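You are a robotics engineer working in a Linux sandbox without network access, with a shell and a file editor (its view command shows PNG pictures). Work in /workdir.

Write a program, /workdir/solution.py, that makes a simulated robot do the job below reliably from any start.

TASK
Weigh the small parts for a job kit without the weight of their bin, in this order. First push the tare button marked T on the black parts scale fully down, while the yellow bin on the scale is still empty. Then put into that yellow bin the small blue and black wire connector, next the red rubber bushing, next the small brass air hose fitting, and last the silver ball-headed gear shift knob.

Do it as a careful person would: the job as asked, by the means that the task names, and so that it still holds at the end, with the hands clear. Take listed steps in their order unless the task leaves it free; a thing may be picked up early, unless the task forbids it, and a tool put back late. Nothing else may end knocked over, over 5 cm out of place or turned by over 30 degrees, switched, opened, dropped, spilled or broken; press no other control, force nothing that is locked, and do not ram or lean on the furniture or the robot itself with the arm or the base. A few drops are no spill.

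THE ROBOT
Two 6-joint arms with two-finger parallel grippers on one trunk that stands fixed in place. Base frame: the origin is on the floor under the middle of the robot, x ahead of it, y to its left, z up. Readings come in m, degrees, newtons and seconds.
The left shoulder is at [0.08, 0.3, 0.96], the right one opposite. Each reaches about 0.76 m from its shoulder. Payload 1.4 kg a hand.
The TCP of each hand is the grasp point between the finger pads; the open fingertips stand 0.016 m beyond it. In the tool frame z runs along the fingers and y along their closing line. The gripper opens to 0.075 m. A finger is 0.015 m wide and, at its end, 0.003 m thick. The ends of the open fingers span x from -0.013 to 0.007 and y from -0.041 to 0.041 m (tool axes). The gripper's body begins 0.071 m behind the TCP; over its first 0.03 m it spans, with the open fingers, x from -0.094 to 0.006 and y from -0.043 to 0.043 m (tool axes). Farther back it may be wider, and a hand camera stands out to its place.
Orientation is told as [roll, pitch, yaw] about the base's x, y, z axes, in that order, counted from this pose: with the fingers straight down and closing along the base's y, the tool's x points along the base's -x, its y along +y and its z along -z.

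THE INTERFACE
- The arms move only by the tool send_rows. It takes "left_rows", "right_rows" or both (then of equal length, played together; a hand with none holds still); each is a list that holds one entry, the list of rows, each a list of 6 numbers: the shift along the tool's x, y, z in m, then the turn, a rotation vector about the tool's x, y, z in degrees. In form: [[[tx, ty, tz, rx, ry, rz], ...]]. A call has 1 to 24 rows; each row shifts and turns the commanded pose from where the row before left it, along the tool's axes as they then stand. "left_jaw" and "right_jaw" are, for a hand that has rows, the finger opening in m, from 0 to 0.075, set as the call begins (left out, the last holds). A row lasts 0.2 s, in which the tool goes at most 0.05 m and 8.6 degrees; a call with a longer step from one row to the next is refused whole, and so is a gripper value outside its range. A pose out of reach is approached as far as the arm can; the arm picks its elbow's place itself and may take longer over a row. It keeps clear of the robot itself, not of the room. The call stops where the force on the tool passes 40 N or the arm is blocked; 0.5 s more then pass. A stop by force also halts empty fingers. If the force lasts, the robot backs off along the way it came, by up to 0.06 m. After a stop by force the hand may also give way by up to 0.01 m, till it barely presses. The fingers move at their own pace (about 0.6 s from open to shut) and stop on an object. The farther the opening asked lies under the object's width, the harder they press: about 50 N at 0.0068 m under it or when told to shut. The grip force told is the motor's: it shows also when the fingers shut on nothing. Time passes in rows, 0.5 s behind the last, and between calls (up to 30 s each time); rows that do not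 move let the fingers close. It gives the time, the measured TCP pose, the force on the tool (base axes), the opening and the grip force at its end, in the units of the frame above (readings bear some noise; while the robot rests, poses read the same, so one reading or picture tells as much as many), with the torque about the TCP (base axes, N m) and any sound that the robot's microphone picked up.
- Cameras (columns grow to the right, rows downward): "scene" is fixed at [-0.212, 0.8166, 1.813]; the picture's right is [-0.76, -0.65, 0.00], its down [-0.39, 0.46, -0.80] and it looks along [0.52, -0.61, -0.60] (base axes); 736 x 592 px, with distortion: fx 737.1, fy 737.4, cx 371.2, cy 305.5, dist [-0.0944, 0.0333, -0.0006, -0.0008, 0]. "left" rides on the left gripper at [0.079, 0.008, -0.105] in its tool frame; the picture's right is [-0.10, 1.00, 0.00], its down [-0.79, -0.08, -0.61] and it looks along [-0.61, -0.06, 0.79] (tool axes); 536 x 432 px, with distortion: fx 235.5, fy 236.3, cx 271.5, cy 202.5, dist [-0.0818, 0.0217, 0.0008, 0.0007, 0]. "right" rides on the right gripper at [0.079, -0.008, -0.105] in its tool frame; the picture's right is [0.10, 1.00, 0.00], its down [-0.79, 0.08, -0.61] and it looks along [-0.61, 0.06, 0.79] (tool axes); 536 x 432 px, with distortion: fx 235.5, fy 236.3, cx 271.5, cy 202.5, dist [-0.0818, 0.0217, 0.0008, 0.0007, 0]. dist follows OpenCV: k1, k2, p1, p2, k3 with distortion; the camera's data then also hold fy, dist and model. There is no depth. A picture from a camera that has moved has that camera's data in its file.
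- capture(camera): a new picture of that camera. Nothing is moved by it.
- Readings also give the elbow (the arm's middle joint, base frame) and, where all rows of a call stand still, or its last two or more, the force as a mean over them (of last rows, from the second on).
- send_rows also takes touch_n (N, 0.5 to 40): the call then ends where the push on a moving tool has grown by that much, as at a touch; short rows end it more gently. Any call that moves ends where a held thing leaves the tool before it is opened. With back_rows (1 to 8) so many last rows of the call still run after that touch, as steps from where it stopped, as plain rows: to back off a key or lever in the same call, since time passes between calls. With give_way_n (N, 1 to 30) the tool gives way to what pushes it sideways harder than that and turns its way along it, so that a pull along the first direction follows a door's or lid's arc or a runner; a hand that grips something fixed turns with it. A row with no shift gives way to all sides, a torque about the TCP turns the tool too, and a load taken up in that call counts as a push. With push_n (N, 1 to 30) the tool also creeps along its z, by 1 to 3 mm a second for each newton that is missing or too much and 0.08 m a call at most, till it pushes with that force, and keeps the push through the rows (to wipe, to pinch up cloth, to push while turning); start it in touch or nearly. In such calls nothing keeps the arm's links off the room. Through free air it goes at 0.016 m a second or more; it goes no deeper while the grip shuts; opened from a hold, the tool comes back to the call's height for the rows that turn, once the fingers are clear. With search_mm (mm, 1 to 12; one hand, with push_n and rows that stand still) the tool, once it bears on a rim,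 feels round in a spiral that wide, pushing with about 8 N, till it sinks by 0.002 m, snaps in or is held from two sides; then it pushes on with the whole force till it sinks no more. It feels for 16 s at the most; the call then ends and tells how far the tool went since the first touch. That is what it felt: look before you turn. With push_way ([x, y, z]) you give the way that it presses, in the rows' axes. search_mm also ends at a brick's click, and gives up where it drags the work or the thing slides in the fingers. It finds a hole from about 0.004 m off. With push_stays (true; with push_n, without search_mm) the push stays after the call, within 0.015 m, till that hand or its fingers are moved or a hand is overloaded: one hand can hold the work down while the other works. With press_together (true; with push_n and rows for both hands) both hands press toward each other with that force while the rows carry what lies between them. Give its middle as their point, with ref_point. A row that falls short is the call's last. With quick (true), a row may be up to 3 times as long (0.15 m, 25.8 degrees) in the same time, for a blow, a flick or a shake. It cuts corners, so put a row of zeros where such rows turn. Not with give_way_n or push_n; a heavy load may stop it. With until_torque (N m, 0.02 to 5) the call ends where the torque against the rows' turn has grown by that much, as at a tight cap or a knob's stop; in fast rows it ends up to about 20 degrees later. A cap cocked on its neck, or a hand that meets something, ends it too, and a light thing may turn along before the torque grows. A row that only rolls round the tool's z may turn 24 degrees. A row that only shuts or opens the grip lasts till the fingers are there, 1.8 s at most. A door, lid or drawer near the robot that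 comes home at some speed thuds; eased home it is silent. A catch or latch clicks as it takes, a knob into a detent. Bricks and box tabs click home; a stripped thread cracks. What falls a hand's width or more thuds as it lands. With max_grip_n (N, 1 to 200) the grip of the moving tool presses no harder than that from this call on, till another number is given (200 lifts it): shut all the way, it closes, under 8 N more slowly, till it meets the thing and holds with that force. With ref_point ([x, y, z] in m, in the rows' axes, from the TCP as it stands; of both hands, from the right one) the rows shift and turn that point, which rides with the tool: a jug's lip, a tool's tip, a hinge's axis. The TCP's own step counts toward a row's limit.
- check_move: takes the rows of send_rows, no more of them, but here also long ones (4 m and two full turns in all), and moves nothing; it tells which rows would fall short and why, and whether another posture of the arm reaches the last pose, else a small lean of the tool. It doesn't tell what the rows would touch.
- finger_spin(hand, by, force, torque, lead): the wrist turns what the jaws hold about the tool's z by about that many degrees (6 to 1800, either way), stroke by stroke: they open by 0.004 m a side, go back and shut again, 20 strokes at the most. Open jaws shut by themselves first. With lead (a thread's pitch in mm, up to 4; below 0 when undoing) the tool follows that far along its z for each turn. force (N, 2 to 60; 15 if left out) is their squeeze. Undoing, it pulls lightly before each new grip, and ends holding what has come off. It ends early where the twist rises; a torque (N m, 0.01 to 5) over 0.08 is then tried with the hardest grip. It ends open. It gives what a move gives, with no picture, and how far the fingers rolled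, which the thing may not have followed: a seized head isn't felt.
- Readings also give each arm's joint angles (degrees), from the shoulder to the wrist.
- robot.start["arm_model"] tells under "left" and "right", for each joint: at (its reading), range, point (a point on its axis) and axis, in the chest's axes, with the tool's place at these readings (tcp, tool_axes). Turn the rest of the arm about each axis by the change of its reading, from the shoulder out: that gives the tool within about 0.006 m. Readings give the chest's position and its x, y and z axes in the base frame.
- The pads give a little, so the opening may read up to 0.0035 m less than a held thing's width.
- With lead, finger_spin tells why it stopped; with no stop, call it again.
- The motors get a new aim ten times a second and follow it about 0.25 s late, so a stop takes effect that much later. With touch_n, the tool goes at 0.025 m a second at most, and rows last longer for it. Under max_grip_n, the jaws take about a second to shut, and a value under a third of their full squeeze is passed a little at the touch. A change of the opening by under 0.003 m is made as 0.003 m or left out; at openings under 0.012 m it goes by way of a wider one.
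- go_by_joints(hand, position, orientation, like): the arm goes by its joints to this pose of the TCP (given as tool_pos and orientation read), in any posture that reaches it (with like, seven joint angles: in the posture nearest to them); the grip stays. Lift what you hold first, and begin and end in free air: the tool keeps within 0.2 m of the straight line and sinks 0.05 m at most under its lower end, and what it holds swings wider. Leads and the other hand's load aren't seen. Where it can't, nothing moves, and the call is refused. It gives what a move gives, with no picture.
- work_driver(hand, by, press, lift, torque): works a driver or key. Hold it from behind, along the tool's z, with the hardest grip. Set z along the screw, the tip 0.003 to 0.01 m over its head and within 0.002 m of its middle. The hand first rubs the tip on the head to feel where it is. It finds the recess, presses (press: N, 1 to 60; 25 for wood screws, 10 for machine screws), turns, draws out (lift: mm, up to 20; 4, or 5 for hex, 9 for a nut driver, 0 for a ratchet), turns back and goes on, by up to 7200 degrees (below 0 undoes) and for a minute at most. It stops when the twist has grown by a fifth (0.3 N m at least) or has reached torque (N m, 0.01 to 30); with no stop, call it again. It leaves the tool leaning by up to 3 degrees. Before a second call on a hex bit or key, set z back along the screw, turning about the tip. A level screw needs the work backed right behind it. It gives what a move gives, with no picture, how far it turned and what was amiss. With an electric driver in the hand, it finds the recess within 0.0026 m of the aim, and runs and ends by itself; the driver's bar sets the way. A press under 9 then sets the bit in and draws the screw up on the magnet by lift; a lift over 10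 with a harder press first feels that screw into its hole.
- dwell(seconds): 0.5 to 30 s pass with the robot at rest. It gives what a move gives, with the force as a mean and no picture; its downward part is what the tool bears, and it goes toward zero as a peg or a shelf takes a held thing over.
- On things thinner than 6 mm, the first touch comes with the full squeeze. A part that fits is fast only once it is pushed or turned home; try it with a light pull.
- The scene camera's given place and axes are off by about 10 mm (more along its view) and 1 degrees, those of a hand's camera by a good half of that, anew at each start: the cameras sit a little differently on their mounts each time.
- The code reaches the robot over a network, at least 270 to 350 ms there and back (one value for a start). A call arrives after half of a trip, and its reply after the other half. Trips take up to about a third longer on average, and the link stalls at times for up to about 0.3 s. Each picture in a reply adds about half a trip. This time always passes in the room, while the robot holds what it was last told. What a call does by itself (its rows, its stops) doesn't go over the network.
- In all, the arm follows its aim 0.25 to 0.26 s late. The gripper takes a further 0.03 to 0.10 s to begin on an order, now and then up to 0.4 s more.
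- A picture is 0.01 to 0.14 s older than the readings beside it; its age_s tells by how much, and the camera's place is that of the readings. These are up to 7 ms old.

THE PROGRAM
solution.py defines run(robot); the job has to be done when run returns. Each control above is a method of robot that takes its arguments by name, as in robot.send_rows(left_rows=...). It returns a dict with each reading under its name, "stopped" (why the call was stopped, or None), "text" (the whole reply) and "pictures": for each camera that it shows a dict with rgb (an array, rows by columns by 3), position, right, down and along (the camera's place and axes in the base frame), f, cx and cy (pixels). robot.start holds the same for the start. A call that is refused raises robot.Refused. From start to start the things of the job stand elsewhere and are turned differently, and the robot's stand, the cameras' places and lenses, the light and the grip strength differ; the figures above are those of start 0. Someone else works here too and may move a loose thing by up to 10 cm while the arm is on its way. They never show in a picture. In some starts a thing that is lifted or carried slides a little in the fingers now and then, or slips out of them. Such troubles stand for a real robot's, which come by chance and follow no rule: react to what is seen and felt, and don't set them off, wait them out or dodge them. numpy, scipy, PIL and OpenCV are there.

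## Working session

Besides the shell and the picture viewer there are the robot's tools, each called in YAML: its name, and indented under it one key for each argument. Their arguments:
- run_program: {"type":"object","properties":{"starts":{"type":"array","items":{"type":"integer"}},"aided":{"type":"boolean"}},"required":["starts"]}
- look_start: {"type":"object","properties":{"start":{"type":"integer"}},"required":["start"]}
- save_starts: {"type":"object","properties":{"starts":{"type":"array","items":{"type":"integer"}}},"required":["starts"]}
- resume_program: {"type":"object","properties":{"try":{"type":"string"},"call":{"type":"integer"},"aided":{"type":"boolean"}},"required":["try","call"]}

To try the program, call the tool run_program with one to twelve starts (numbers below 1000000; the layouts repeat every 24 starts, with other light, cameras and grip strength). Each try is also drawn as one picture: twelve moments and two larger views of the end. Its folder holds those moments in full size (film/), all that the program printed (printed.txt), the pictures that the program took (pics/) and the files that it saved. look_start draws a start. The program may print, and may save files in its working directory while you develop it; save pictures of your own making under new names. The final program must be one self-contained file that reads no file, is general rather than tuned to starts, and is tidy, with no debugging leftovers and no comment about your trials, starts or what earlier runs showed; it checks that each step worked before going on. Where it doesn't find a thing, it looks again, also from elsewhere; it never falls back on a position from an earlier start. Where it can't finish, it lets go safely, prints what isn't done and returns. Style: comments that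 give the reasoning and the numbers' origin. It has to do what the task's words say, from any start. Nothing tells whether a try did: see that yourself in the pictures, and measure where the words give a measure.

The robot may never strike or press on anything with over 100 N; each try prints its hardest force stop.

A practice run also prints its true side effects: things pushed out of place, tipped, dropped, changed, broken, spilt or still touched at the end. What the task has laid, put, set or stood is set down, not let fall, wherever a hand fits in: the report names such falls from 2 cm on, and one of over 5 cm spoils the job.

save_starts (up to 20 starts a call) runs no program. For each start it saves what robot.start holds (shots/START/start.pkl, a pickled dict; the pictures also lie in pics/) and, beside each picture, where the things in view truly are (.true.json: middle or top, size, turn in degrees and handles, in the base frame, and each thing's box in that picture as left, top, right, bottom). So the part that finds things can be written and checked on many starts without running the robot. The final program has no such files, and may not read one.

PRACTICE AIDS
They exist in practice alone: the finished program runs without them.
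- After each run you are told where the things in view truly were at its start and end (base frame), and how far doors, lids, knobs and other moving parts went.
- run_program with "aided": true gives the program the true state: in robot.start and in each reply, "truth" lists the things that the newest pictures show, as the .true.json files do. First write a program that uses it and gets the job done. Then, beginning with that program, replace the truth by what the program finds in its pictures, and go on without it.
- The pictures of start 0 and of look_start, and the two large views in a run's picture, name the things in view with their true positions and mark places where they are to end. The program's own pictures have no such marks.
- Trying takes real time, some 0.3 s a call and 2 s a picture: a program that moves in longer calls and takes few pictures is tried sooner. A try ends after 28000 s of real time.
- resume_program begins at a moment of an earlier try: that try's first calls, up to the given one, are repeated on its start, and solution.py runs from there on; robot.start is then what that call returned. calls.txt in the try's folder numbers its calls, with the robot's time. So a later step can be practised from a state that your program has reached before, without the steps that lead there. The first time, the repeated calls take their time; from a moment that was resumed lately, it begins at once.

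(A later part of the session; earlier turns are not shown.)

```bash
cd /workdir; cat src/50_vision.py src/60_planning.py
```

```text
# ------------------------------------------------------------- finding things

def support(bin_frame, points):
    """Height of what lies under the points: bin floor, scale plate or bench."""
    x, y, _ = np.moveaxis(into(bin_frame, points), -1, 0)
    return np.select([(abs(x) < BIN_HALF_WIDTH) & (abs(y) < BIN_HALF_LENGTH),
                      (x > SCALE_X[0]) & (x < SCALE_X[1]) & (abs(y) < SCALE_Y[1])],
                     [BIN_FLOOR, PLATE], BENCH)


def in_bin(bin_frame, points):
    return support(bin_frame, points) == BIN_FLOOR


def at_hand(bin_frame, points):
    """Whether points lie on the stretch of bench that the hands can work on. The
    scale stands 1 cm from the bench's edge."""
    x, y, _ = np.moveaxis(into(bin_frame, points), -1, 0)
    return (x > SCALE_X[0] - 0.025) & (x < 0.2) & (abs(y) < 0.5)


def resting(kind, rest, x, y, yaw, level):
    """The frame of a part that lies in one of its ways, its pivot over x, y."""
    rotation = turn([0, 0, yaw]) @ turn(np.radians(rest))
    pivot = rotation @ kind.pivot
    return pose(rotation, [x - pivot[0], y - pivot[1], level - (kind.body @ rotation[2]).min()])


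def likeness(kind, rgb, inside):
    """How much each pixel's colour is the part's, from 0 to 1.

    Measured hues (degrees) and saturations: bushing -2 to 5 and over 0.7; fitting
    30 to 40 and over 0.73; wood about 40 and 0.53; bin about 46 and 0.9. The
    connector has 220 to 230 and over 0.6, but inside the bin, where the light is
    yellow, it is only just bluer than red.
    """
    rgb = rgb.astype(np.float32)
    hue, saturation, value = cv2.split(cv2.cvtColor(rgb, cv2.COLOR_RGB2HSV))
    saturation = saturation * value / (value + 8)  # dark pixels are mostly noise

    def within(low, high, fade):
        off = abs((hue - (low + high) / 2 + 180) % 360 - 180) - (high - low) / 2
        return np.clip(1 - off / fade, 0, 1)

    if kind is CONNECTOR and inside:
        return np.clip(0.4 + 2.5 * (rgb[..., 2] - rgb[..., 0]) / (value + 8), 0, 1)
    if kind is CONNECTOR:
        return within(218, 245, 12) * np.clip(saturation / 0.65, 0, 1)
    if kind is BUSHING:
        return within(-4, 8, 14) * np.clip(saturation / 0.4 - 0.8, 0, 1)
    return (within(26, 33, 12) if inside else within(27, 40, 12)) * np.clip(saturation / 0.8, 0, 1)


class Patch:
    """The surroundings of a spot in a picture, straightened, at 1 mm a pixel."""

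    def __init__(self, picture, spot, bin_frame, half):
        self.eye, self.half = picture.frame[:3, 3], half
        self.distance = np.linalg.norm(spot - self.eye)
        toward = unit(spot - self.eye)
        right = unit(np.cross(toward, UP))
        self.axes = np.c_[right, np.cross(toward, right), toward]
        steps = np.arange(-half, half + 1) * 0.001
        plane = spot + steps[None, :, None] * right + steps[:, None, None] * self.axes[:, 1]
        source = picture.project(plane)
        self.rgb = cv2.remap(picture.rgb, source.astype(np.float32), None, cv2.INTER_LINEAR,
                             borderMode=cv2.BORDER_REPLICATE)
        self.shown = (picture.shows(source)
                      & ~behind_bin(bin_frame, self.eye, plane, 0.02)).astype(np.float32)

    def pixels(self, points):
        local = (points - self.eye) @ self.axes
        return local[..., :2] / local[..., 2:] * self.distance * 1000 + self.half


class ColourPatch(Patch):
    """Judges a pose by how well the part's outline covers its colour."""

    def __init__(self, kind, picture, spot, bin_frame):
        super().__init__(picture, spot, bin_frame, 45)
        self.kind = kind
        like = likeness(kind, self.rgb, in_bin(bin_frame, spot))
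        # Wood and bin are somewhat like brass, so the surroundings set the zero.
        ground = cv2.medianBlur((like * 255).astype(np.uint8), 75 if kind is BUSHING else 51) / 255
        like = np.clip(2 * (like - ground) / (1.05 - ground) - 0.4, 0, 1).astype(np.float32)
        # Closing bridges the highlights on brass and the bushing's bore.
        gap = cv2.getStructuringElement(cv2.MORPH_ELLIPSE, (kind.gap, kind.gap))
        like = cv2.morphologyEx(like, cv2.MORPH_OPEN, np.ones((3, 3), np.uint8))
        self.evidence = cv2.morphologyEx(like, cv2.MORPH_CLOSE, gap) * self.shown

    def paint(self, frame):
        """Where the part shows its colour; nearer pieces cover farther ones."""
        image = np.zeros(self.shown.shape, np.uint8)
        pieces = [out_of(frame, piece) for piece in self.kind.pieces]
        for k in np.argsort([-np.linalg.norm(piece.mean(0) - self.eye) for piece in pieces]):
            hull = cv2.convexHull((self.pixels(pieces[k]) * 16).astype(np.int32))
            cv2.fillConvexPoly(image, hull, int(k < self.kind.coloured), shift=4)
        return image.astype(np.float32)

    def pull(self, frame):
        """The level shift, of up to 25 mm, that lays the part on the most colour."""
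        cover = cv2.matchTemplate(np.pad(self.evidence, 25), self.paint(frame), cv2.TM_CCORR)
        ray = self.axes @ np.r_[(np.array(cv2.minMaxLoc(cover)[3]) - 25) / 1000, self.distance]
        straight = self.axes[:, 2] * self.distance
        return (ray * straight[2] / ray[2] - straight)[:2]

    def match(self, frame):
        painted = self.paint(frame)
        common = np.vdot(painted, self.evidence)
        # A third of what is out of sight counts as amiss, so glimpses rank low.
        expected = (2 * np.vdot(painted, self.shown) + painted.sum()) / 3
        around = cv2.dilate(painted, np.ones((2 * self.kind.halo + 1,) * 2, np.uint8))
        return common / (np.vdot(around, self.evidence) + expected - common + 1)


CIRCLE = np.c_[np.cos(np.arange(24) * np.pi / 12), np.sin(np.arange(24) * np.pi / 12)]


class Shading:
    """Cues for the knob, which mirrors its surroundings and has no fixed colour.
    They hardly depend on brightness or contrast."""

    def __init__(self, rgb, shown):
        rgb = rgb.astype(np.float32)
        image = cv2.GaussianBlur(np.log(rgb + 20), (0, 0), 0.9)
        dx, dy = (cv2.Sobel(image, -1, *order, scale=1 / 8) for order in ((1, 0), (0, 1)))
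        slope = np.sqrt((dx * dx + dy * dy).mean(2)) + 1e-6
        # The slope's direction as a doubled angle, so that its sign drops out.
        scale = shown / (slope * (slope + 0.03))
        self.cosine, self.sine = (dx * dx - dy * dy).mean(2) * scale, (2 * dx * dy).mean(2) * scale
        self.light = image.mean(2)
        self.grey = np.clip(2.2 - 4 * np.ptp(rgb, axis=2) / (rgb.max(2) + 8), 0, 1) * shown
        self.red, self.shown = likeness(BUSHING, rgb, False), shown.astype(np.float32)

    def edge(self, pixels, normals):
        """Near 1 on an edge with that normal, near -1 on one across it."""
        x, y = np.moveaxis(unit(normals), -1, 0)
        return sample(self.cosine, pixels) * (x * x - y * y) + sample(self.sine, pixels) * 2 * x * y

    def ball(self, centre, rim, inside):
        """How much a circle, with rim as offsets from its centre, looks like the
        ball: brightest in the middle, shaded in rings, and grey unless it mirrors
        the inside of the bin. Red rings are the bushing or printed digits."""
        def ring(image, share):
            return sample(image, centre + share * rim)

        rings = sum(self.edge(centre + share * rim, rim) for share in (1, 0.8, 0.55))
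        dome = np.tanh((ring(self.light, 0.35) - ring(self.light, 0.85)) / 0.15)
        colour = np.where(inside, ring(self.shown, 0.4).mean(-1), ring(self.grey, 0.4).mean(-1))
        return (rings + dome).mean(-1) / 3 * colour * (1 - ring(self.red, 0.7).mean(-1)) ** 2


class KnobPatch(Patch):
    """Judges a pose of the knob by its ball and by the edges of its stem."""

    def __init__(self, _, picture, spot, bin_frame):
        super().__init__(picture, spot, bin_frame, 70)
        self.shading, self.inside = Shading(self.rgb, self.shown), in_bin(bin_frame, spot)

    def pull(self, _):
        return np.zeros(2)

    def match(self, frame):
        centre, radius = self.pixels(out_of(frame, KNOB.pivot)), BALL_RADIUS * 1000
        stem_pixels = self.pixels(out_of(frame, KNOB.pieces[1]))
        corners = cv2.convexHull(stem_pixels.astype(np.float32))[:, 0]
        sides = np.roll(corners, -1, 0) - corners
        points = corners + np.linspace(0.05, 0.95, 8)[:, None, None] * sides
        off_ball = np.linalg.norm(points - centre, axis=2) > radius + 2
        weight = np.linalg.norm(sides, axis=1) * off_ball
        stem = self.shading.edge(points, sides[:, ::-1] * [1, -1])
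        # The added weight keeps a stem that would lie hidden from scoring by luck.
        return (0.8 * self.shading.ball(centre, radius * CIRCLE, self.inside)
                + 0.4 * (stem * weight).sum() / (weight.sum() + 200))


def patch_of(kind, picture, spot, bin_frame):
    return (KnobPatch if kind is KNOB else ColourPatch)(kind, picture, spot, bin_frame)


Sighting = namedtuple("Sighting", "match frame")


def fit_part(kind, pictures, spot, bin_frame):
    """The resting pose near a spot that agrees best with all the pictures."""
    patches = [patch_of(kind, picture, spot, bin_frame) for picture in pictures]
    level = support(bin_frame, spot)
    fits = []
    for rest in kind.rests:
        def match(place, rest=rest):
            frame = resting(kind, rest, *place, level)
            return np.mean([patch.match(frame) for patch in patches])

        guesses = []
        for yaw in np.radians(np.arange(0, 360, 10)):
            pull = patches[-1].pull(resting(kind, rest, *spot[:2], yaw, level))
            guesses.append(np.r_[spot[:2] + pull, yaw])
        for guess in sorted(guesses, key=match)[-3:]:
            value, place = climb(match, guess, np.array([0.003, 0.003, 0.15]))
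            # The first way of lying is the usual one, and wins a close race.
            fits.append(Sighting(value - 0.03 * (rest != kind.rests[0]),
                                 resting(kind, rest, *place, level)))
    return max(fits, key=lambda fit: fit.match)


def aim_at(kind, picture, frame, bin_frame):
    """The pose shifted, square to the line of sight, onto the part as pictured."""
    patch = patch_of(kind, picture, out_of(frame, kind.pivot), bin_frame)

    def merit(shift):
        # The pose is already good to a few mm, so a shift has to earn its way.
        return patch.match(shifted(frame, patch.axes[:, :2] @ shift)) - shift @ shift / 0.02 ** 2

    start = max(grid(*[np.arange(-0.012, 0.0121, 0.002)] * 2), key=merit)
    frame = shifted(frame, patch.axes[:, :2] @ climb(merit, start, np.array([0.001, 0.001]))[1])
    return Sighting(patch.match(frame), frame)


def coloured_spots(kind, picture, bin_frame):
    """Places of blobs that have the part's colour and about its size."""
    spots = []
    for inside in (False, True):
        mask = (likeness(kind, picture.rgb, inside) > (0.8 if kind is FITTING else 0.6))
        mask = cv2.morphologyEx((mask & (picture.hidden == 0)).astype(np.uint8), cv2.MORPH_CLOSE,
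                                np.ones((3, 3), np.uint8))
        _, _, stats, middles = cv2.connectedComponentsWithStats(mask)
        for count, pixel in zip(stats[1:, cv2.CC_STAT_AREA], middles[1:]):
            for level in (BIN_FLOOR, PLATE, BENCH):
                spot = picture.on_level(pixel, level + 0.012)[0]
                if support(bin_frame, spot) >= level:
                    break
            area = count * (into(picture.frame, spot)[2] / picture.focal[0]) ** 2
            if (count > 12 and 0.4e-4 < area < 25e-4 and at_hand(bin_frame, spot)
                    and in_bin(bin_frame, spot) == inside
                    and not behind_bin(bin_frame, picture.frame[:3, 3], spot)):
                spots.append(spot)
    return spots


def ball_spots(picture, bin_frame):
    """The few places where a grey ball of the knob's size is likeliest to lie."""
    xs, ys = np.arange(-0.15, 0.2, 0.003), np.arange(-0.5, 0.5, 0.003)
    spots = out_of(bin_frame, grid(xs, ys, [0]))
    spots[:, 2] = support(bin_frame, spots) + BALL_HEIGHT
    eye, score = picture.frame[:3, 3], np.zeros(len(spots))
    near = (picture.shows(picture.project(spots), 8) & ~behind_bin(bin_frame, eye, spots)
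            & (np.linalg.norm(spots - eye, axis=1) < 0.55))
    toward = unit(spots[near] - eye)
    right = unit(np.cross(toward, UP))
    rim = BALL_RADIUS * CIRCLE @ np.stack([right, np.cross(toward, right)], 1)
    centres = picture.project(spots[near, None])
    score[near] = Shading(picture.rgb, picture.hidden == 0).ball(
        centres, picture.project(spots[near, None] + rim) - centres, in_bin(bin_frame, spots[near]))
    peaks = score == ndimage.maximum_filter(score.reshape(len(xs), -1), 11).ravel()
    return [spots[k] for k in np.argsort(-score * peaks)[:3] if score[k] > 0.33]


def find_part(kind, picture, bin_frame):
    """All sightings of a part in one picture, the best first."""
    spots = (ball_spots(picture, bin_frame) if kind is KNOB
             else coloured_spots(kind, picture, bin_frame))
    return sorted((fit_part(kind, [picture], spot, bin_frame) for spot in spots),
                  key=lambda sighting: -sighting.match)


Panel = namedtuple("Panel", "button text text_width legible")


def read_scale(picture, bin_frame):
    """The top of the T button and the width of the display's text, or None."""
    # The strip of the plate before the bin, seen from above at 0.5 mm a pixel and
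    # at the height of the button's top, 3 mm over the plate.
    xs, ys = np.arange(-0.065, -0.145, -0.0005), np.arange(0.07, -0.11, -0.0005)
    points = out_of(bin_frame, grid(xs, ys, [0.003])).reshape(len(xs), len(ys), 3)
    pixels = picture.project(points)
    shown = picture.shows(pixels)
    pale = sample(picture.rgb.min(2).astype(np.float32), pixels) * shown

    def seek(image, template):
        _, likeness, _, (column, row) = cv2.minMaxLoc(
            cv2.matchTemplate(image, template, cv2.TM_CCOEFF_NORMED))
        return likeness, row + len(template) // 2, column + template.shape[1] // 2

    # The display is a pale window of 24 by 61 mm on the black plate.
    window_seen, row, column = seek(pale[:, :260], np.pad(np.ones((48, 122), np.float32), 8))
    window = np.s_[row - 20:row + 21, column - 57:column + 58]
    text = pale[window]
    darkest = text[4:-4, 2:-2].min(0)
    ink = np.flatnonzero(darkest < (np.percentile(darkest, 95) + darkest.min()) / 2)
    # The white T, 10 mm high and 9 mm wide, stands 55 mm to the right of the
    # window's middle, and is sought within 6 mm of there.
    letter = np.zeros((37, 37), np.float32)
    letter[9:13, 10:27] = letter[9:28, 17:20] = 1
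    near = np.s_[row - 30:row + 31, column + 80:column + 141]
    letter_seen, row, column = seek(pale[near], cv2.GaussianBlur(letter, (0, 0), 2))
    if window_seen < 0.55 or letter_seen < 0.6 or len(ink) == 0 or not shown[window].all():
        return None
    # On fewer pixels than this the digits run together.
    legible = ConvexHull(pixels[window].reshape(-1, 2)).volume > 550
< truncated lines 301-367 >
...themselves take that room."""
        x, y, z = np.moveaxis(points, -1, 0)
        out = self.beyond.take(self.cells(points), mode="clip") - np.clip(BENCH + 0.06 - z, 0, 0.02)
        for edge, middle in self.ledges:
            out = np.maximum(out, (x - edge) * (z > UNDER_LEDGE) * (abs(y - middle) < 0.1))
        return np.clip(out, 0, None).max(-1)

    def cells(self, points):
        cell = np.rint((points[..., :2] - self.CORNER) / self.CELL).astype(np.int32)
        return cell[..., 0] * self.SHAPE[1] + cell[..., 1]

    def add(self, points):
        np.maximum.at(self.height.reshape(-1), self.cells(points), points[:, 2])

    def sunk(self, points, margin):
        """How far the deepest point (last axis but one) lies under the top of
        anything within the margin beside it."""
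        if margin not in self.swollen:
            size = 2 * round(margin / self.CELL) + 1
            disc = cv2.getStructuringElement(cv2.MORPH_ELLIPSE, (size, size))
            self.swollen[margin] = cv2.dilate(self.height, disc).reshape(-1)
        tops = self.swollen[margin].take(self.cells(points), mode="clip")
        return (tops - points[..., 2]).max(-1)


def hand_points(opening, lens):
    """Points on fingers, gripper body, camera and its stalk, in tool axes; close
    enough together that a wall with its margins cannot pass between them."""
    levels = np.r_[0.016, 0.013, np.arange(0.010, -0.072, -0.008)]
    shell = block((-0.094, 0.007), (-0.048, 0.048), (-0.10, -0.071))
    on_edge = ((shell == shell.min(0)) | (shell == shell.max(0))).sum(1) >= 2
    stalk = np.linspace([0, 0, -0.115], lens + [0.008, 0, -0.008], 10)
    return np.concatenate([finger_points(opening, sign, levels, 3) for sign in (-1, 1)]
                          + [shell[on_edge], stalk, lens + CAMERA_HOUSING]).astype(np.float32)


class Attitudes:
    """A fan of hand orientations for working near one place.

    The arm reaches the bench only with the fingers leaning outward, by up to 60
    degrees, and the camera then hangs under the hand; so every grasp and every
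    release is found by search. Each orientation is held both as it will be read
    (for the reach) and as it will truly be (for everything else).
    """

    def __init__(self, pose_filter, place, headings, tilts, rolls):
        self.chain = pose_filter.chain
        outward = place - self.chain.root
        bearing = np.degrees(np.arctan2(outward[1], outward[0]))
        self.angles = grid(headings, tilts, rolls)
        self.veer, self.tilt, self.roll = self.angles.T
        angles = self.angles + [bearing, 0, 0]
        read = np.tile(pose(np.eye(3), place), (len(angles), 1, 1))
        read[:, :3, :3] = (Rotation.from_euler("ZY", angles[:, :2] * [1, -1], degrees=True)
                           * Rotation.from_matrix(FINGERS_DOWN)
                           * Rotation.from_euler("Z", angles[:, 2:], degrees=True)).as_matrix()
        twist = pose_filter.effects(read) @ pose_filter.state
        self.read, self.shift = read[:, :3, :3], twist[:, :3]
        self.true = Rotation.from_rotvec(twist[:, 3:]).as_matrix() @ self.read

    def room(self, index, tcp):
        return self.chain.room(self.read[index], tcp - self.shift[index])

    def points(self, index, tcp, local):
        return (local @ self.true[index].swapaxes(-1, -2).astype(np.float32)
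                + tcp[..., None, :].astype(np.float32))


def room_price(room):
    """Near a joint's limit there is little left for the last corrections."""
    return np.where(room < 4, np.inf, np.clip(18 - room, 0, None) / 20)


# With a slide, the part is only to be drawn that way along the bench.
Grasp = namedtuple("Grasp", "price tool grip opening slide", defaults=(None,))


def plan_grasps(hand, kind, frame, terrain, failed, shaky_price):
    """Collision-free grasps of a part, cheapest first and unlike each other.
    Those turned much like one of the failed ones cost more."""
    fan = Attitudes(hand.filter, out_of(frame, kind.middle), np.arange(-72, 73, 4),
                    np.arange(6, 69, 2), np.arange(-96, 97, 8))
    closing = fan.true[:, :, 1]
    slant = np.degrees(np.arcsin(abs(closing[:, 2])))
    found, ceiling = [], np.inf
    for grip in kind.grips:
        skew = np.zeros(len(slant))
        if grip.along is not None:
            skew = np.degrees(np.arccos(np.minimum(abs(closing @ frame[:3, :3] @ grip.along), 1)))
        if grip.around is not None:
            skew = np.degrees(np.arcsin(abs(closing @ frame[:3, :3] @ grip.around)))
        base = (grip.price + (skew / 14) ** 2 + (slant / 16) ** 2 + (fan.veer / 60) ** 2
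                + (fan.tilt / 70) ** 2 + np.where((skew < 20) & (slant < 25), 0, LAST_RESORT))
        # 12 mm of air on either side of the part, or 6 mm where it is tight; the
        # part sits on the pads' middle line, at the TCP or nearer the tips.
        for (air, air_price), (seat, seat_price) in product(
                [(0.012, 0), (0.006, 0.8)],
                [((-0.004, 0, 0.001), 0), ((-0.003, 0, 0.006), 0.2), ((0, 0, 0.010), 0.7)]):
            index = np.flatnonzero((skew < 30) & (slant < 40) & (base < ceiling))
            opening = min(grip.width + 2 * air, FULLY_OPEN)
            tcp = out_of(frame, grip.point) - fan.true[index] @ seat
            near = fan.room(index, tcp) > 4
            tried, tcp = index[near], tcp[near]
            points = fan.points(tried, tcp, hand_points(opening, hand.lens))
            # The hand keeps 2.5 mm over what is under it; up to 4 mm of that
            # may be won by gripping higher.
            rise = np.clip(terrain.sunk(points, 0.002) + 0.0025, 0, None)
            tcp = tcp + rise[:, None] * UP
            tight = terrain.sunk(points, 0.006) > rise + 0.002
            inset = (PAD_CORNER - (seat - rise[:, None] * fan.true[tried, 2])[:, ::2]).min(1)
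            price = (base[tried] + air_price + seat_price + rise / 0.004 + 0.5 * tight
                     + shaky_price * (inset < kind.inset) + room_price(fan.room(tried, tcp))
                     + (terrain.trespass(points) / 0.005) ** 2)
            found += [Grasp(price[k], pose(fan.true[tried[k]], tcp[k]), grip, opening)
                      for k in np.argsort(price + 1e3 * (rise > 0.004))[:400]
                      if rise[k] <= 0.004 and price[k] < ceiling]
            # A better release seldom makes up for more than this.
            ceiling = min((grasp.price + 3 for grasp in found), default=np.inf)
    chosen = []
    for grasp in sorted(found, key=lambda grasp: grasp.price):
        if len(chosen) == 30 or grasp.price > ceiling:
            break
        # Unlike: turned by some 15 degrees or shifted by 4 mm.
        if all(np.abs((grasp.tool - other.tool)[:3] / [0.25, 0.25, 0.25, 0.004]).max() > 1
               for other in chosen):
            chosen.append(grasp)
    for k, grasp in enumerate(chosen):
        turns = [np.linalg.norm(twist_between(grasp.tool, other.tool)[3:]) for other in failed]
        chosen[k] = grasp._replace(price=grasp.price + 2 * np.sum(np.less(turns, 0.35)))
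    return sorted(chosen, key=lambda grasp: grasp.price)


Release = namedtuple("Release", "price tool fall angles")
# The jaws open by this much to let go; more would only need room in the bin.
LET_GO = 0.012


class ReleasePlanner:
    """Where and how one hand can let a part go low inside the bin: anywhere in
    coarse steps, or in fine ones near an earlier answer."""

    def __init__(self, hand, terrain, width, near=None):
        self.terrain = terrain
        middle = out_of(terrain.bin_frame, [0, 0, 0.025])
        if near is None:
            spots = out_of(terrain.bin_frame, grid(
                np.arange(-0.04, 0.041, 0.008), np.arange(-0.075, 0.076, 0.01), [0.025]))
            angles = np.arange(-48, 49, 12), np.arange(8, 73, 4), np.arange(-108, 109, 12)
        else:
            steps = np.arange(-3, 4)
            spots = [*near.tool[:2, 3], middle[2]] + grid(0.002 * steps, 0.002 * steps, [0])
            angles = near.angles[:, None] + np.outer([3, 1, 3], steps)
        self.fan = fan = Attitudes(hand.filter, middle, *angles)
        shape = hand_points(width + LET_GO, hand.lens)
        rows = []
        for k in range(len(fan.true)):
            tcp = spots[fan.room(k, spots - 0.01 * UP) > 4]
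            # The camera alone rules out most, and is quickly tested.
            tcp = tcp[terrain.sunk(fan.points(k, tcp, hand.lens + CAMERA_HOUSING), 0.004) < 0.035]
            points = fan.points(k, tcp, shape)
            lowest = tcp[:, 2] + terrain.sunk(points, 0.004) + 0.003
            roomy = tcp[:, 2] + terrain.sunk(points, 0.010) + 0.003
            rows.append(np.c_[np.full(len(tcp), k), tcp[:, :2], lowest, roomy][
                lowest < BIN_FLOOR + 0.06])
        rows = np.concatenate(rows)
        self.index, self.tcp, self.roomy = rows[:, 0].astype(int), rows[:, 1:4], rows[:, 4]

    def best(self, kind, grip, held):
        """The cheapest release of a part whose pose in the tool frame is held."""
        if len(self.index) == 0:
            return None
        points = self.fan.points(self.index, self.tcp, out_of(held, kind.body).astype(np.float32))
        rise = np.clip(self.terrain.sunk(points, 0.006) + 0.001, 0, None)
        tcp = self.tcp + rise[:, None] * UP
        turned = self.fan.true[self.index]
        centre = into(self.terrain.bin_frame, tcp + turned @ out_of(held, kind.middle))
        fall = centre[:, 2] - BIN_WALL - kind.low_middle
        inside = True
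        for twist in {-grip.twist, 0, grip.twist}:
            body = (kind.body - grip.point) @ turn(np.radians(twist) * Z_AXIS) + grip.point
            spread = into(self.terrain.bin_frame, self.fan.points(
                self.index, self.tcp, out_of(held, body[ConvexHull(body).vertices])))
            inside &= np.all(abs(spread[..., :2]) + 0.006 < BIN_CORNERS[:, :2].max(0), (1, 2))
        tight = (np.clip(self.roomy - tcp[:, 2], 0, 0.01)
                 + np.clip(self.terrain.sunk(points, 0.012) - rise, 0, 0.01))
        # A fall of 2 cm is no longer setting down, hence the steep rise toward it.
        # Lying too far to the front takes room from the parts that follow.
        ahead = centre[:, 1] - kind.spot
        price = ((np.clip(fall, 0, None) / 0.011) ** 2 + tight / 0.012
                 + np.maximum(ahead / 0.025, -ahead / 0.08) + abs(centre[:, 0]) / 0.1
                 + (self.fan.veer[self.index] / 60) ** 2 + (self.fan.roll[self.index] / 150) ** 2
                 + room_price(self.fan.room(self.index, tcp)) + np.where(inside, 0, np.inf))
        k = price.argmin()
        if price[k] == np.inf:
            return None
        return Release(price[k], pose(turned[k], tcp[k]), fall[k], self.fan.angles[self.index[k]])


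def plan_release(hand, kind, held, terrain, grip):
    """The best release for a part in the hand, or None."""
    release = None
    for _ in range(3):
        release = ReleasePlanner(hand, terrain, grip.width, release).best(kind, grip, held)
        if release is None:
            break
    return release


def plan_transfer(hand, kind, frame, terrain, failed):
    """The grasp that is cheapest together with the release it allows, or None."""
    emptied, planners = terrain.without(kind), {}
    best, least = None, np.inf
    for grasp in plan_grasps(hand, kind, frame, terrain, failed, LAST_RESORT):
        if grasp.price >= least:
            break
        grip = grasp.grip
        if grip.width not in planners:
            planners[grip.width] = ReleasePlanner(hand, emptied, grip.width)
        release = planners[grip.width].best(kind, grip, np.linalg.inv(grasp.tool) @ frame)
        if release and grasp.price + release.price < least:
            least = grasp.price + release.price
            best = grasp._replace(price=least)
    return best


def plan_slide(hand, kind, frame, terrain, failed):
    """A grasp for drawing a part 7 cm toward the arm, priced as the transfer from
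    there plus 2 for the extra handling, or None. Far out on the bench only the
    fingertips reach a part, which is hold enough to slide it but not to lift it."""
    way = 0.07 * unit((hand.chain.root - frame[:3, 3]) * [1, 1, 0])
    emptied, body = terrain.without(kind), out_of(frame, kind.body)
    # It has to lie on the bench, and to end well short of the edge.
    if body[:, 2].min() > BENCH + 0.01 or not at_hand(terrain.bin_frame, body + 1.5 * way).all():
        return None
    for grasp in plan_grasps(hand, kind, frame, terrain, failed, 0):
        points = np.r_[body, out_of(grasp.tool, hand_points(grasp.grip.width, hand.lens))]
        sunk = emptied.sunk(points + np.linspace(0, way, 15)[:, None], 0.002)
        if sunk.max() < max(sunk[0], 0) + 0.004 and sunk[-1] < 0.004:
            transfer = plan_transfer(hand, kind, shifted(frame, way), emptied, [])
            return transfer and grasp._replace(price=transfer.price + 2, slide=way)
    return None


def plan_press(hand, button, terrain):
    """The most upright pose with the shut fingertips on the button, or None."""
    fan = Attitudes(hand.filter, button, np.arange(-24, 25, 8), np.arange(10, 61, 3),
                    np.arange(-48, 49, 12))
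    index = np.arange(len(fan.true))
    tcp = button - fan.true @ FINGERTIP
    shape = hand_points(0, hand.lens)
    behind_tips = fan.points(index, tcp, shape[shape[:, 2] < -0.01])
    price = (fan.tilt / 30 + (fan.veer / 30) ** 2 + (fan.roll / 40) ** 2
             + room_price(fan.room(index, tcp))
             + np.where(terrain.sunk(behind_tips, 0.012) < -0.008, 0, np.inf))
    k = price.argmin()
    return pose(fan.true[k], tcp[k]) if price[k] < np.inf else None


def plan_view(hand, targets, terrain):
    """The pose from which the hand's camera sees most of the target points."""
    centre = targets.mean(0)
    fan = Attitudes(hand.filter, centre, np.arange(-30, 31, 15), np.arange(20, 61, 10),
                    np.arange(-100, 101, 25))
    places = centre + grid(np.arange(-0.24, 0.03, 0.03), np.arange(-0.18, 0.19, 0.03),
                           [0.12, 0.15, 0.18, 0.21])
    shape = hand_points(FULLY_OPEN, hand.lens)[::4]
    best, least = None, np.inf
    for k, axes in enumerate(fan.true):
        tcp = places[fan.room(k, places) > 10]
        points = fan.points(k, tcp, shape)
        tcp = tcp[(terrain.sunk(points, 0.02) < -0.025) & (terrain.trespass(points) < 0.005)]
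        eyes = (tcp + axes @ hand.lens)[:, None]
        seen = hand.blank.shows(hand.blank.pixels((targets - eyes) @ axes @ hand.mount[:3, :3]), 15)
        seen &= ~behind_bin(terrain.bin_frame, eyes, targets)
        # Among equals, the steeper and the less twisted view is taken.
        price = (unit(centre - eyes[:, 0])[:, 2] / 4 - seen.mean(1)
                 + (fan.roll[k] / 400) ** 2 + (fan.veer[k] / 200) ** 2)
        if len(price) and price.min() < least:
            best, least = pose(axes, tcp[price.argmin()]), price.min()
    return best
```

```bash
cd /workdir; cat src/70_hand.py; 
```

```text
# -------------------------------------------------------------------- a hand

# In free air the tool trails its command by less than this, so no more is made
# up for. Staying still higher above it means that the hand bears on something.
MOST_LAG = np.r_[[0.015] * 3, np.radians([2.0] * 3)]
RESTING_LAG = 0.02
# The thinnest place that is gripped is 8 mm wide, and may read 3.5 mm less.
THINNEST_HOLD = 0.003


class Interrupted(Exception):
    """A step went wrong; the caller backs off, looks and tries again."""


class Blocked(Interrupted):
    """The hand has come to rest on something on its way down."""


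class Hand:
    """One arm with its gripper and camera."""

    def __init__(self, robot, side):
        self.robot, self.side, self.reply = robot, side, robot.start
        self.sign = 1 if side == "left" else -1
        self.chain = Chain(robot.start, side)
        self.command = self.read
        # The first picture stands for the camera when a view is planned.
        self.blank = Picture(robot.start["pictures"][side])
        self.told = np.linalg.inv(self.read) @ self.blank.frame
        self.blank.hidden = hand_silhouette(self.blank, self.told, FULLY_OPEN)
        self.balance = white_balance(self.blank.rgb)
        self.mount, self.filter, self.terrain = self.told, None, None
        self.cargo = np.zeros((0, 3))  # points of the held part, in tool axes
        self.last_held_at = None

    @property
    def read(self):
        turned = Rotation.from_euler("xyz", self.reply[self.side + "_orientation"], degrees=True)
        return pose(turned.as_matrix() @ FINGERS_DOWN, self.reply[self.side + "_tool_pos"])

    @property
    def true(self):
        return self.filter.true(self.read)

    @property
    def opening(self):
        return self.reply[self.side + "_width"]

    @property
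    def lens(self):
        return self.mount[:3, 3]

    @property
    def holding(self):
        return len(self.cargo) > 0

    def lookout(self, inward):
        """A read pose high over the bench's edge, turned toward the other hand by
        so many degrees, from which the camera sees this side of the bench."""
        bearing = -self.sign * inward
        place = self.chain.root + turn([0, 0, np.radians(bearing)]) @ [0.36, 0, 0]
        return pose(hand_axes(bearing, 33, 0), [*place[:2], BENCH + 0.2])

    def send(self, rows, jaw=None, **options):
        if jaw is not None:
            options[self.side + "_jaw"] = float(np.clip(jaw, 0, FULLY_OPEN))
        try:
            self.reply = self.robot.send_rows(**{self.side + "_rows": [rows]}, **options)
        except self.robot.Refused as refusal:
            self.command = self.read
            raise Interrupted(refusal) from refusal
        trouble = self.reply["stopped"] or ""
        if self.holding:
            self.last_held_at = self.true
            # The robot tells of a loss before the jaws have had time to close.
            if self.opening < THINNEST_HOLD or "left the tool" in trouble:
                self.cargo, trouble = self.cargo[:0], "the part has slipped out"
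        if trouble:
            self.command = self.read
            raise Interrupted(trouble)

    def set_jaws(self, opening, **options):
        self.send([[0.0] * 6], opening, **options)

    def follow(self, path, pace=0.03, jaw=None):
        """Command the poses one after the other; pace is in metres per row."""
        rows = []
        for goal in path:
            twist = twist_between(self.command, goal)
            # The hand sways when a nearly straight elbow moves briskly, so a row
            # changes its bend by a twelfth at most.
            bends = [max(self.chain.angles(tool)[2], 8) for tool in (self.command, goal)]
            count = 1 + int(max(np.linalg.norm(twist[:3]) / pace, 12 * np.ptp(np.log(bends)),
                                np.degrees(np.linalg.norm(twist[3:])) / 7))
            for _ in range(count):
                to_tool = self.command[:3, :3].T / count
                rows.append([*(to_tool @ twist[:3]).tolist(),
                             *np.degrees(to_tool @ twist[3:]).tolist()])
                self.command = nudged(self.command, twist / count)
        for first in range(0, len(rows), 24):
            self.send(rows[first:first + 24], jaw)

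    def snapshot(self):
        """A picture whose pose rests on the readings alone, and those readings."""
        picture = Picture(self.robot.capture(camera=self.side)["pictures"][self.side])
        picture.rgb = cv2.transform(picture.rgb, self.balance)
        read = picture.frame @ np.linalg.inv(self.told)
        picture.frame = read @ self.mount
        picture.hidden = hand_silhouette(picture, self.mount, self.opening)
        cargo = picture.pixels(into(self.mount, self.cargo)).round().astype(np.int32)
        if self.holding:
            cv2.fillConvexPoly(picture.hidden, cv2.convexHull(cargo), 1)
        return picture, read

    def calibrate(self):
        """Rise from below the bench's top and find how the camera really sits, by
        the outline of the fingers against the wall."""
        self.follow([pose(FINGERS_DOWN, [0.3, 0.3 * self.sign, 1.0])], 0.04, FULLY_OPEN)
        best = 0.5
        for heading in (0, -20, 20):
            self.follow([pose(hand_axes(heading * self.sign, 62, 0),
                              [0.4, 0.3 * self.sign, 1.22])], 0.04)
            mount, share = fit_mount(self.told, [(self.snapshot()[0], self.opening)])
            if share > best:
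                self.mount, best = mount, share
            if share > 0.8:
                break

    def look(self):
        """A picture with its true pose; the bin in it, if any, corrects the filter."""
        picture, read = self.snapshot()
        self.filter.correct(picture, read, self.mount)
        return picture

    def outline(self, tool, opening=0.0):
        """True places of points on the hand and its load, for a read pose."""
        shape = np.r_[hand_points(max(opening, self.opening), self.lens), self.cargo]
        return out_of(self.filter.true(tool), shape)

    def drawn_in(self, tool, allowed):
        """A read pose, drawn toward the arm's root by what it trespasses too much."""
        excess = np.clip(self.terrain.trespass(self.outline(tool)) - allowed, 0, 0.06)
        return shifted(tool, -excess * unit((tool[:3, 3] - self.chain.root) * [1, 1, 0]))

    def raised(self, tool, height):
        """A read pose, lifted so that the fingertips stay clear of any overhang."""
        return self.drawn_in(self.chain.lifted(tool, height),
                             self.terrain.trespass(self.outline(tool)))

    def travel(self, goal, terrain, hover=0.0, jaw=None):
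        """Go by the joints to at least hover above a read pose, with 2 cm or more to
        spare beside and under the hand. Tells how high above it the hand has come."""
        self.terrain = terrain
        first, last = self.chain.angles(self.command), self.chain.angles(goal)
        count = 2 + int(abs(last - first).max() / 2.5)
        allowed = np.linspace(terrain.trespass(self.outline(self.command)),
                              terrain.trespass(self.outline(goal)), count)
        steps = [self.drawn_in(self.chain.forward(angles), limit)
                 for angles, limit in zip(np.linspace(first, last, count), allowed)]
        need = terrain.sunk(np.array([self.outline(step, jaw or 0) for step in steps]), 0.02)
        # The soft arm dips as it sets off, so an empty hand starts higher; a part
        # is carried low, so that it would not fall far.
        need += np.linspace(0.02 if self.holding else 0.04, 0.02, count)
        need[-1] = max(need[-1], hover)
        # One hump: the hand rises early and comes down late.
        need = ndimage.maximum_filter1d(np.clip(need, 0, None), 7, mode="nearest")
        heights = np.minimum(np.maximum.accumulate(need), np.maximum.accumulate(need[::-1])[::-1])
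        path = [self.raised(step, height) for step, height in zip(steps, heights)]
        if heights[0] > 0.005:
            self.follow(path[:1], 0.015)
        self.follow(path[2:-1:2] + path[-1:], jaw=jaw)
        return heights[-1]

    def lower(self, goal, height):
        """Come down to a height above a true pose. The soft joints trail their
        command by up to a centimetre, but steadily while the way stays the same,
        so the present lag is added."""
        lag = np.clip(twist_between(self.read, self.command), -MOST_LAG, MOST_LAG)
        self.follow([nudged(self.raised(self.filter.to_read(goal), height), lag)], 0.01)
        if self.read[2, 3] - self.command[2, 3] > RESTING_LAG:
            raise Blocked("the hand has come to rest on something")

    def rise(self, height):
        self.follow([self.raised(self.command, height)], 0.015)

    def let_go(self, opening):
        """Open the jaws so far and rise clear of what they held."""
        self.cargo = self.cargo[:0]
        self.set_jaws(opening)
        self.rise(0.05)
```

```bash
cd /workdir; cat src/80_job.py; 
```

```text
# -------------------------------------------------------------------- the job

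class GivenUp(Exception):
    """A step has failed in every way that there is to do it."""


# A sighting may match this much less than a sure one and still be worth a look.
DOUBTFUL = 0.17
# Two sightings this close together are of the same thing, not moved since.
SAME_PLACE = 0.015
# "0 g" is 28 mm wide on the display, and each further digit adds 9 mm.
ZERO_WIDTH = 0.0325
# Pictures of one reading differ by up to 0.2, of two readings by 0.75 or more.
NEW_READING = 0.45
# What is added to the match of a sighting in the bin, on the plate or on the
# bench, by what the scale tells. In the bin's yellow light all parts match less.
NOT_YET_MOVED = {BIN_FLOOR: -np.inf, PLATE: -0.1, BENCH: 0.0}
ON_THE_SCALE = {BIN_FLOOR: 0.12, PLATE: -0.1, BENCH: -0.3}
OFF_THE_SCALE = {BIN_FLOOR: -0.25, PLATE: -0.2, BENCH: 0.0}
ANYWHERE = {BIN_FLOOR: 0.0, PLATE: -0.1, BENCH: 0.0}
# Holds parts of a few dozen grams with much to spare, and only dents the rubber.
GRIP_FORCE = 30
# Setting down in the far end of the bin may leave a fall of up to 3 cm itself,
# so a part that slips from no higher is not taken up again.
HARMLESS_FALL = 0.03
# In the bin's frame: its floor, the display with the button, and the strip that
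# it hides from the robot.
BIN_TARGETS = grid(np.linspace(-0.04, 0.04, 5), np.linspace(-0.075, 0.075, 7), [0.012])
PANEL_TARGETS = grid([-0.12, -0.09], np.linspace(-0.07, 0.04, 5), [0.003])
BEHIND_TARGETS = grid([0.07, 0.10, 0.13], np.linspace(-0.12, 0.12, 7), [0.0])


def apart(kind, first, second):
    return np.linalg.norm(out_of(first, kind.pivot) - out_of(second, kind.pivot))


class Job:
    """The steps of the job and what is known of the bench meanwhile."""

    def __init__(self, robot):
        self.hands = [Hand(robot, side) for side in ("left", "right")]
        self.bin_frame = None
        self.places = {}  # kind: its frame where it was last known to be
        self.pictures = {}  # kind: the picture that showed it there
        self.failures = []  # (kind, frame) where a grasp came to nothing
        self.odds = NOT_YET_MOVED  # for the part whose turn it is
        self.panel = None  # the display without that part
        self.clear_spots = np.zeros((0, 3))  # where parts have surely lain
        self.ledges = []  # where something has been felt to overhang

    def terrain(self):
        return Terrain(self.bin_frame, self.places.items(), self.clear_spots, self.ledges)

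    def nearest_first(self, spot):
        return sorted(self.hands, key=lambda hand: np.linalg.norm(hand.chain.root - spot))

    def park(self, hand):
        if np.abs(hand.command - hand.lookout(0)).max() > 0.01:
            hand.travel(hand.lookout(0), self.terrain(), jaw=FULLY_OPEN)

    def move(self, hand, goal, hover=0.0, jaw=None):
        """Travel to a read pose, once the other hand is out of the way."""
        self.park(self.hands[hand is self.hands[0]])
        return hand.travel(goal, self.terrain(), hover, jaw)

    # ---- looking

    def get_ready(self):
        for hand in self.hands:
            hand.calibrate()
        self.survey()

    def survey(self):
        """Locate the bin and take a first look at the parts that are not in it."""
        shots, old_frame = [], self.bin_frame
        for inwards in ([22, 0], [35, 10, 0]):
            for hand, inward in product(self.hands, inwards):
                hand.follow([hand.lookout(inward)])
                shots.append((hand, *hand.snapshot()))
            new_frame = locate_bin(shots)
            if new_frame is not None:
                break
        else:
            raise GivenUp("the yellow bin was not found")
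        # If the bin has been moved, its contents have gone with it.
        self.places = {kind: new_frame @ np.linalg.inv(old_frame) @ frame
                       for kind, frame in self.places.items() if self.lies_in_bin(kind)}
        self.bin_frame, self.pictures, self.odds = new_frame, {}, NOT_YET_MOVED
        for hand in self.hands:
            hand.filter, hand.terrain = PoseFilter(hand.chain, self.bin_frame), self.terrain()
        for hand, picture, read in shots:
            hand.filter.correct(picture, read, hand.mount)
        # The knob goes first, since its stem may mirror the colour of brass.
        for kind in (KNOB, CONNECTOR, BUSHING, FITTING):
            if kind not in self.places:
                self.seek(kind, [picture for _, picture, _ in shots], enough=np.inf)

    def look_from(self, hand, goal):
        """A list with the picture from a read pose; empty if the way is barred."""
        try:
            self.move(hand, goal, jaw=FULLY_OPEN)
        except Interrupted:
            self.withdraw()
            return []
        return [hand.look()]

    def view(self, hand, targets):
        """A list with a picture of the target points from close by, if there is one."""
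        tool = plan_view(hand, targets, self.terrain())
        return [] if tool is None else self.look_from(hand, hand.filter.to_read(tool))

    def view_scale(self, hand):
        """The same for the bin's floor with the display. If the bin is not where it
        was, it is sought anew."""
        targets = np.r_[BIN_TARGETS, PANEL_TARGETS]
        for each in self.hands:
            each.filter.doubt_bin()
        pictures = self.view(hand, out_of(self.bin_frame, targets))
        if pictures and pictures[0].lacks_bin:
            self.withdraw()
            self.survey()
            pictures = self.view(hand, out_of(self.bin_frame, targets))
        return pictures

    def views(self, *regions):
        """Pictures, each taken only when asked for: of each region by the nearer
        hand, then from the lookouts, then of each region by the other hand."""
        for targets in regions:
            yield from self.view(self.nearest_first(targets.mean(0))[0], targets)
        for hand, inward in product(self.hands, [22, 0]):
            yield from self.look_from(hand, hand.lookout(inward))
        for targets in regions:
            yield from self.view(self.nearest_first(targets.mean(0))[1], targets)

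    def credit(self, kind, sighting):
        """By how much a sighting is better than sure, given what else is known."""
        spot = out_of(sighting.frame, kind.pivot)
        level = float(support(self.bin_frame, spot))
        if not at_hand(self.bin_frame, spot):
            return -np.inf
        # A part that is let go in the bin may slide or roll some way.
        expected = kind in self.places and apart(kind, sighting.frame, self.places[kind]) < (
            0.04 if level == BIN_FLOOR else SAME_PLACE)
        taken = any(np.linalg.norm(out_of(frame, other.body) - spot, axis=1).min() < 0.01
                    for other, frame in self.places.items() if other is not kind)
        failures = sum(other is kind and apart(kind, sighting.frame, frame) < SAME_PLACE
                       for other, frame in self.failures)
        return (sighting.match - kind.sure + self.odds[level] + DOUBTFUL * expected
                - 0.2 * taken - 0.08 * failures)

    def seek(self, kind, pictures, enough=0.0, doubt=DOUBTFUL):
        """Go through pictures until one shows the part well enough, and note the
        best sighting. Tells whether there was any worth noting."""
        best, most = None, -doubt
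        for picture in pictures:
            for sighting in find_part(kind, picture, self.bin_frame):
                credit = self.credit(kind, sighting)
                if credit > most:
                    best, most = (sighting.frame, picture), credit
            if most >= enough:
                break
        if best is not None:
            self.places[kind], self.pictures[kind] = best
            if most >= 0:
                spot = out_of(best[0], kind.pivot)
                elsewhere = np.linalg.norm(self.clear_spots - spot, axis=1) > SAME_PLACE
                self.clear_spots = np.r_[self.clear_spots[elsewhere], [spot]]
        return best is not None

    def search(self, kind, pictures=(), doubt=DOUBTFUL):
        """Seek a part in these pictures, where it was last known to be, and everywhere."""
        regions = [out_of(self.bin_frame, targets) for targets in (BIN_TARGETS, BEHIND_TARGETS)]
        if kind in self.places:
            steps = max(0.04, abs(kind.body - kind.pivot).max()) * np.arange(-1, 2)
            regions.insert(0, out_of(self.places[kind], kind.pivot) + grid(steps, steps, [0]))
        return self.seek(kind, chain(pictures, self.views(*regions)), doubt=doubt)

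    def locate(self, kind):
        """Find a part's pose from two pictures, the second one from close by."""
        for _ in range(3):
            frame, picture = self.places.get(kind), self.pictures.get(kind)
            # Failing all else, even a faint likeness is worth a closer look.
            if not (self.search(kind) or self.search(kind, doubt=2 * DOUBTFUL)):
                raise GivenUp(f"the {kind.name} was not found")
            if picture is None or apart(kind, frame, self.places[kind]) > SAME_PLACE:
                continue
            # A picture that cuts the part off would favour a pose that it shows whole.
            if picture.shows(picture.project(out_of(self.places[kind], kind.body))).all():
                self.places[kind] = fit_part(
                    kind, [picture, self.pictures[kind]],
                    out_of(self.places[kind], kind.pivot), self.bin_frame).frame
            return

    def read_panel(self, pictures=()):
        """The scale's button and display, from these pictures or else from new
        ones; None if they cannot be made out."""
        for picture in chain(pictures, self.views(out_of(self.bin_frame, PANEL_TARGETS))):
            panel = read_scale(picture, self.bin_frame)
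            if panel is not None and panel.legible:
                return panel
        return None

    # ---- taring

    def press(self, hand, depth):
        """Aim the shut fingertips at a point so deep below the top of the button."""
        planned = button = self.panel.button
        tool = plan_press(hand, button, self.terrain())
        if tool is None:
            raise Interrupted("the button is out of reach")
        self.move(hand, hand.filter.to_read(tool), 0.06, jaw=0.0)
        for height in (0.035, 0.015):
            picture = hand.look()
            panel = read_scale(picture, self.bin_frame)
            if panel is not None:
                tool, button = shifted(tool, panel.button - button), panel.button
            if np.linalg.norm(button - planned) > SAME_PLACE or picture.lacks_bin:
                raise Interrupted("the button is no longer where it was seen")
            hand.lower(tool, height)
        hand.lower(tool, 0.006)
        hand.follow([shifted(hand.command, -(0.006 + depth) * UP)], 0.004)

    def tare(self):
        """Push T down to its stop, until the display shows zero."""
        self.panel = self.read_panel()
        # The arm yields 1 mm for each 0.45 N, so aiming 18 mm below the button
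        # presses with some 8 N; its stroke is only 2 mm.
        for rank, depth in [(0, 0.018), (0, 0.03), (1, 0.03), (0, 0.05)]:
            if self.panel is None:
                raise GivenUp("the scale's display and T button were not found")
            hand = self.nearest_first(self.panel.button)[rank]
            with suppress(Interrupted):
                self.press(hand, depth)
            hand.rise(0.05 + depth)
            picture = hand.look()
            self.panel = self.read_panel(self.view_scale(hand) if picture.lacks_bin else [picture])
            if self.panel is not None and self.panel.text_width < ZERO_WIDTH:
                return
        raise GivenUp("the display does not go to zero")

    # ---- moving a part

    def choose_grasp(self, kind, failed):
        """The hand and the grasp for a part, or two Nones. A slide and the farther
        hand are thought of only while there is no good way; a good one costs 3 to 9."""
        frame, plans = self.places[kind], []
        for hand, plan in product(self.nearest_first(frame[:3, 3]), [plan_transfer, plan_slide]):
            grasp = plan(hand, kind, frame, self.terrain(), failed)
            if grasp is not None:
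                plans.append((hand, grasp))
                if grasp.price < 9:
                    break
        return min(plans, key=lambda plan: plan[1].price, default=(None, None))

    def grip(self, hand, kind, grasp):
        """Close the jaws on a part. Tells its pose in the tool frame."""
        planned = frame = self.places[kind]
        tool = grasp.tool
        self.move(hand, hand.filter.to_read(tool), 0.06, jaw=grasp.opening)
        for height in (0.06, 0.025):
            hand.lower(tool, height)
            picture, spot = hand.look(), out_of(frame, kind.pivot)
            if (picture.shows(picture.project(spot[None]))[0]
                    and not behind_bin(self.bin_frame, picture.frame[:3, 3], spot)):
                match, frame = aim_at(kind, picture, frame, self.bin_frame)
                if match < kind.sure - 0.3 or apart(kind, frame, planned) > 0.01:
                    raise Interrupted("the part is no longer where it was seen")
                tool = shifted(grasp.tool, frame[:3, 3] - planned[:3, 3])
        for height in (0.008, 0):
            hand.lower(tool, height)
        hand.set_jaws(0, max_grip_n=GRIP_FORCE)
        if hand.opening < THINNEST_HOLD:
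            self.failures.append((kind, frame))
            raise Interrupted("the jaws shut on nothing")
        held = np.linalg.inv(hand.true) @ frame
        hand.cargo, hand.last_held_at = out_of(held, kind.body), hand.true
        return held

    def note_ledge(self, hand):
        """If the hand has been stopped farther out than the bin, something overhangs
        there; how far is not known, so the next try stays 18 mm short of this one."""
        x, y, z = hand.outline(hand.read).T
        front = np.where(z > UNDER_LEDGE, x, 0).argmax()
        if x[front] - 0.018 > out_of(self.bin_frame, BIN_CORNERS)[:, 0].max():
            self.ledges.append((x[front] - 0.018, y[front]))

    def slide(self, hand, kind, grasp):
        """Draw a gripped part nearer, barely off the bench so that it cannot fall."""
        taken_at = hand.true
        with suppress(Interrupted):
            for share, height in [(0.3, 0.004), (0.6, 0.004), (0.9, 0.002), (1, 0), (1, 0)]:
                hand.lower(shifted(taken_at, share * grasp.slide), height)
        gone = twist_between(taken_at, hand.last_held_at)[:3] * [1, 1, 0]
        self.places[kind] = shifted(self.places[kind], gone)
        del self.pictures[kind]
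        hand.let_go(grasp.opening)

    def set_down(self, hand, tool, width):
        """Carry the held part to a true pose of the tool and let go there."""
        hand.rise(0.04)
        height = self.move(hand, hand.filter.to_read(tool), 0.04)
        if hand.look().lacks_bin and in_bin(self.bin_frame, tool[:3, 3]):
            raise Interrupted("the bin is no longer where it was seen")
        # Coming to rest a little early is no harm: the part then lies on another.
        with suppress(Interrupted):
            for share in (0.8, 0.5, 0.2, 0):
                hand.lower(tool, share * height)
        if not hand.holding or np.linalg.norm((hand.true - tool)[:3, 3]) > 0.02:
            raise Interrupted("the part has not arrived")
        hand.let_go(width + LET_GO)

    def carry(self, hand, kind, held, grip):
        """Take a gripped part to the bin, or failing that back, and note where it
        should now lie. Tells from what height it slipped out, else 0."""
        taken_at, width = hand.true, max(grip.width, hand.opening)
        del self.places[kind], self.pictures[kind]
        release = plan_release(hand, kind, held, self.terrain(), grip._replace(width=width))
        if release is not None:
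            with suppress(Interrupted):
                self.set_down(hand, release.tool, width)
                self.places[kind] = shifted(release.tool @ held, -release.fall * UP)
                return 0.0
        if hand.holding:
            with suppress(Interrupted):
                self.set_down(hand, taken_at, width)
        x, y, z = spot = out_of(hand.last_held_at @ held, kind.pivot)
        level = support(self.bin_frame, spot)
        self.places[kind] = resting(kind, kind.rests[0], x, y, 0, level)
        hand.let_go(hand.opening + LET_GO * hand.holding)
        return z - level - kind.low_middle

    def trace(self, hand, kind):
        """Find where a part has ended, with the scale as a witness. Gives the panel."""
        pictures = self.view_scale(hand)
        panel = self.read_panel(pictures)
        self.odds = ANYWHERE
        if panel is not None and self.panel is not None:
            changed = text_change(self.panel, panel) > NEW_READING
            self.odds = ON_THE_SCALE if changed else OFF_THE_SCALE
        # A part that weighs but does not show lies under the others.
        if not self.search(kind, pictures) and self.odds is not ON_THE_SCALE:
            raise GivenUp(f"the {kind.name} has been lost")
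        return panel

    def lies_in_bin(self, kind):
        return kind in self.places and in_bin(self.bin_frame, out_of(self.places[kind], kind.pivot))

    def put_in(self, kind):
        """Set a part down in the bin, and see that it lies there. One that has
        fallen in is taken up again and set down, if the hand can get at it."""
        self.odds, failed, fall, panel = NOT_YET_MOVED, [], 0.0, None
        for _ in range(8):
            self.locate(kind)
            hand, grasp = self.choose_grasp(kind, failed)
            if self.lies_in_bin(kind) and (grasp is None or len(failed) > 1):
                break
            if grasp is None:
                # What no hand can get at may well be something else.
                self.failures += 2 * [(kind, self.places[kind])]
                continue
            try:
                held = self.grip(hand, kind, grasp)
            except Interrupted as trouble:
                failed.append(grasp)
                if isinstance(trouble, Blocked):
                    self.note_ledge(hand)
                hand.let_go(grasp.opening)
                continue
            if grasp.slide is not None:
                self.slide(hand, kind, grasp)
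                continue
            fall = self.carry(hand, kind, held, grasp.grip)
            panel = self.trace(hand, kind)
            if self.lies_in_bin(kind) and (fall < HARMLESS_FALL or kind not in self.pictures):
                break
            failed = failed + [grasp] if fall < HARMLESS_FALL else []
        if not self.lies_in_bin(kind):
            raise GivenUp(f"the {kind.name} could not be gripped and carried")
        if fall >= HARMLESS_FALL:
            print(f"The {kind.name} slipped and fell into the bin; it was not set down again.")
        self.panel = panel

    def withdraw(self):
        """Leave both hands open and clear of everything."""
        for hand in self.hands:
            if hand.filter is not None:
                with suppress(Interrupted):
                    self.park(hand)


def run(robot):
    job = Job(robot)
    steps = [("finding the bin", job.get_ready), ("taring the scale", job.tare)]
    steps += [(f"putting the {kind.name} in", partial(job.put_in, kind)) for kind in JOB_ORDER]
    try:
        while steps:
            steps[0][1]()
            del steps[0]
    except (GivenUp, Interrupted) as reason:
        print(f"Stopped, because {reason}. Not done: {', '.join(name for name, _ in steps)}.")
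    job.withdraw()
```

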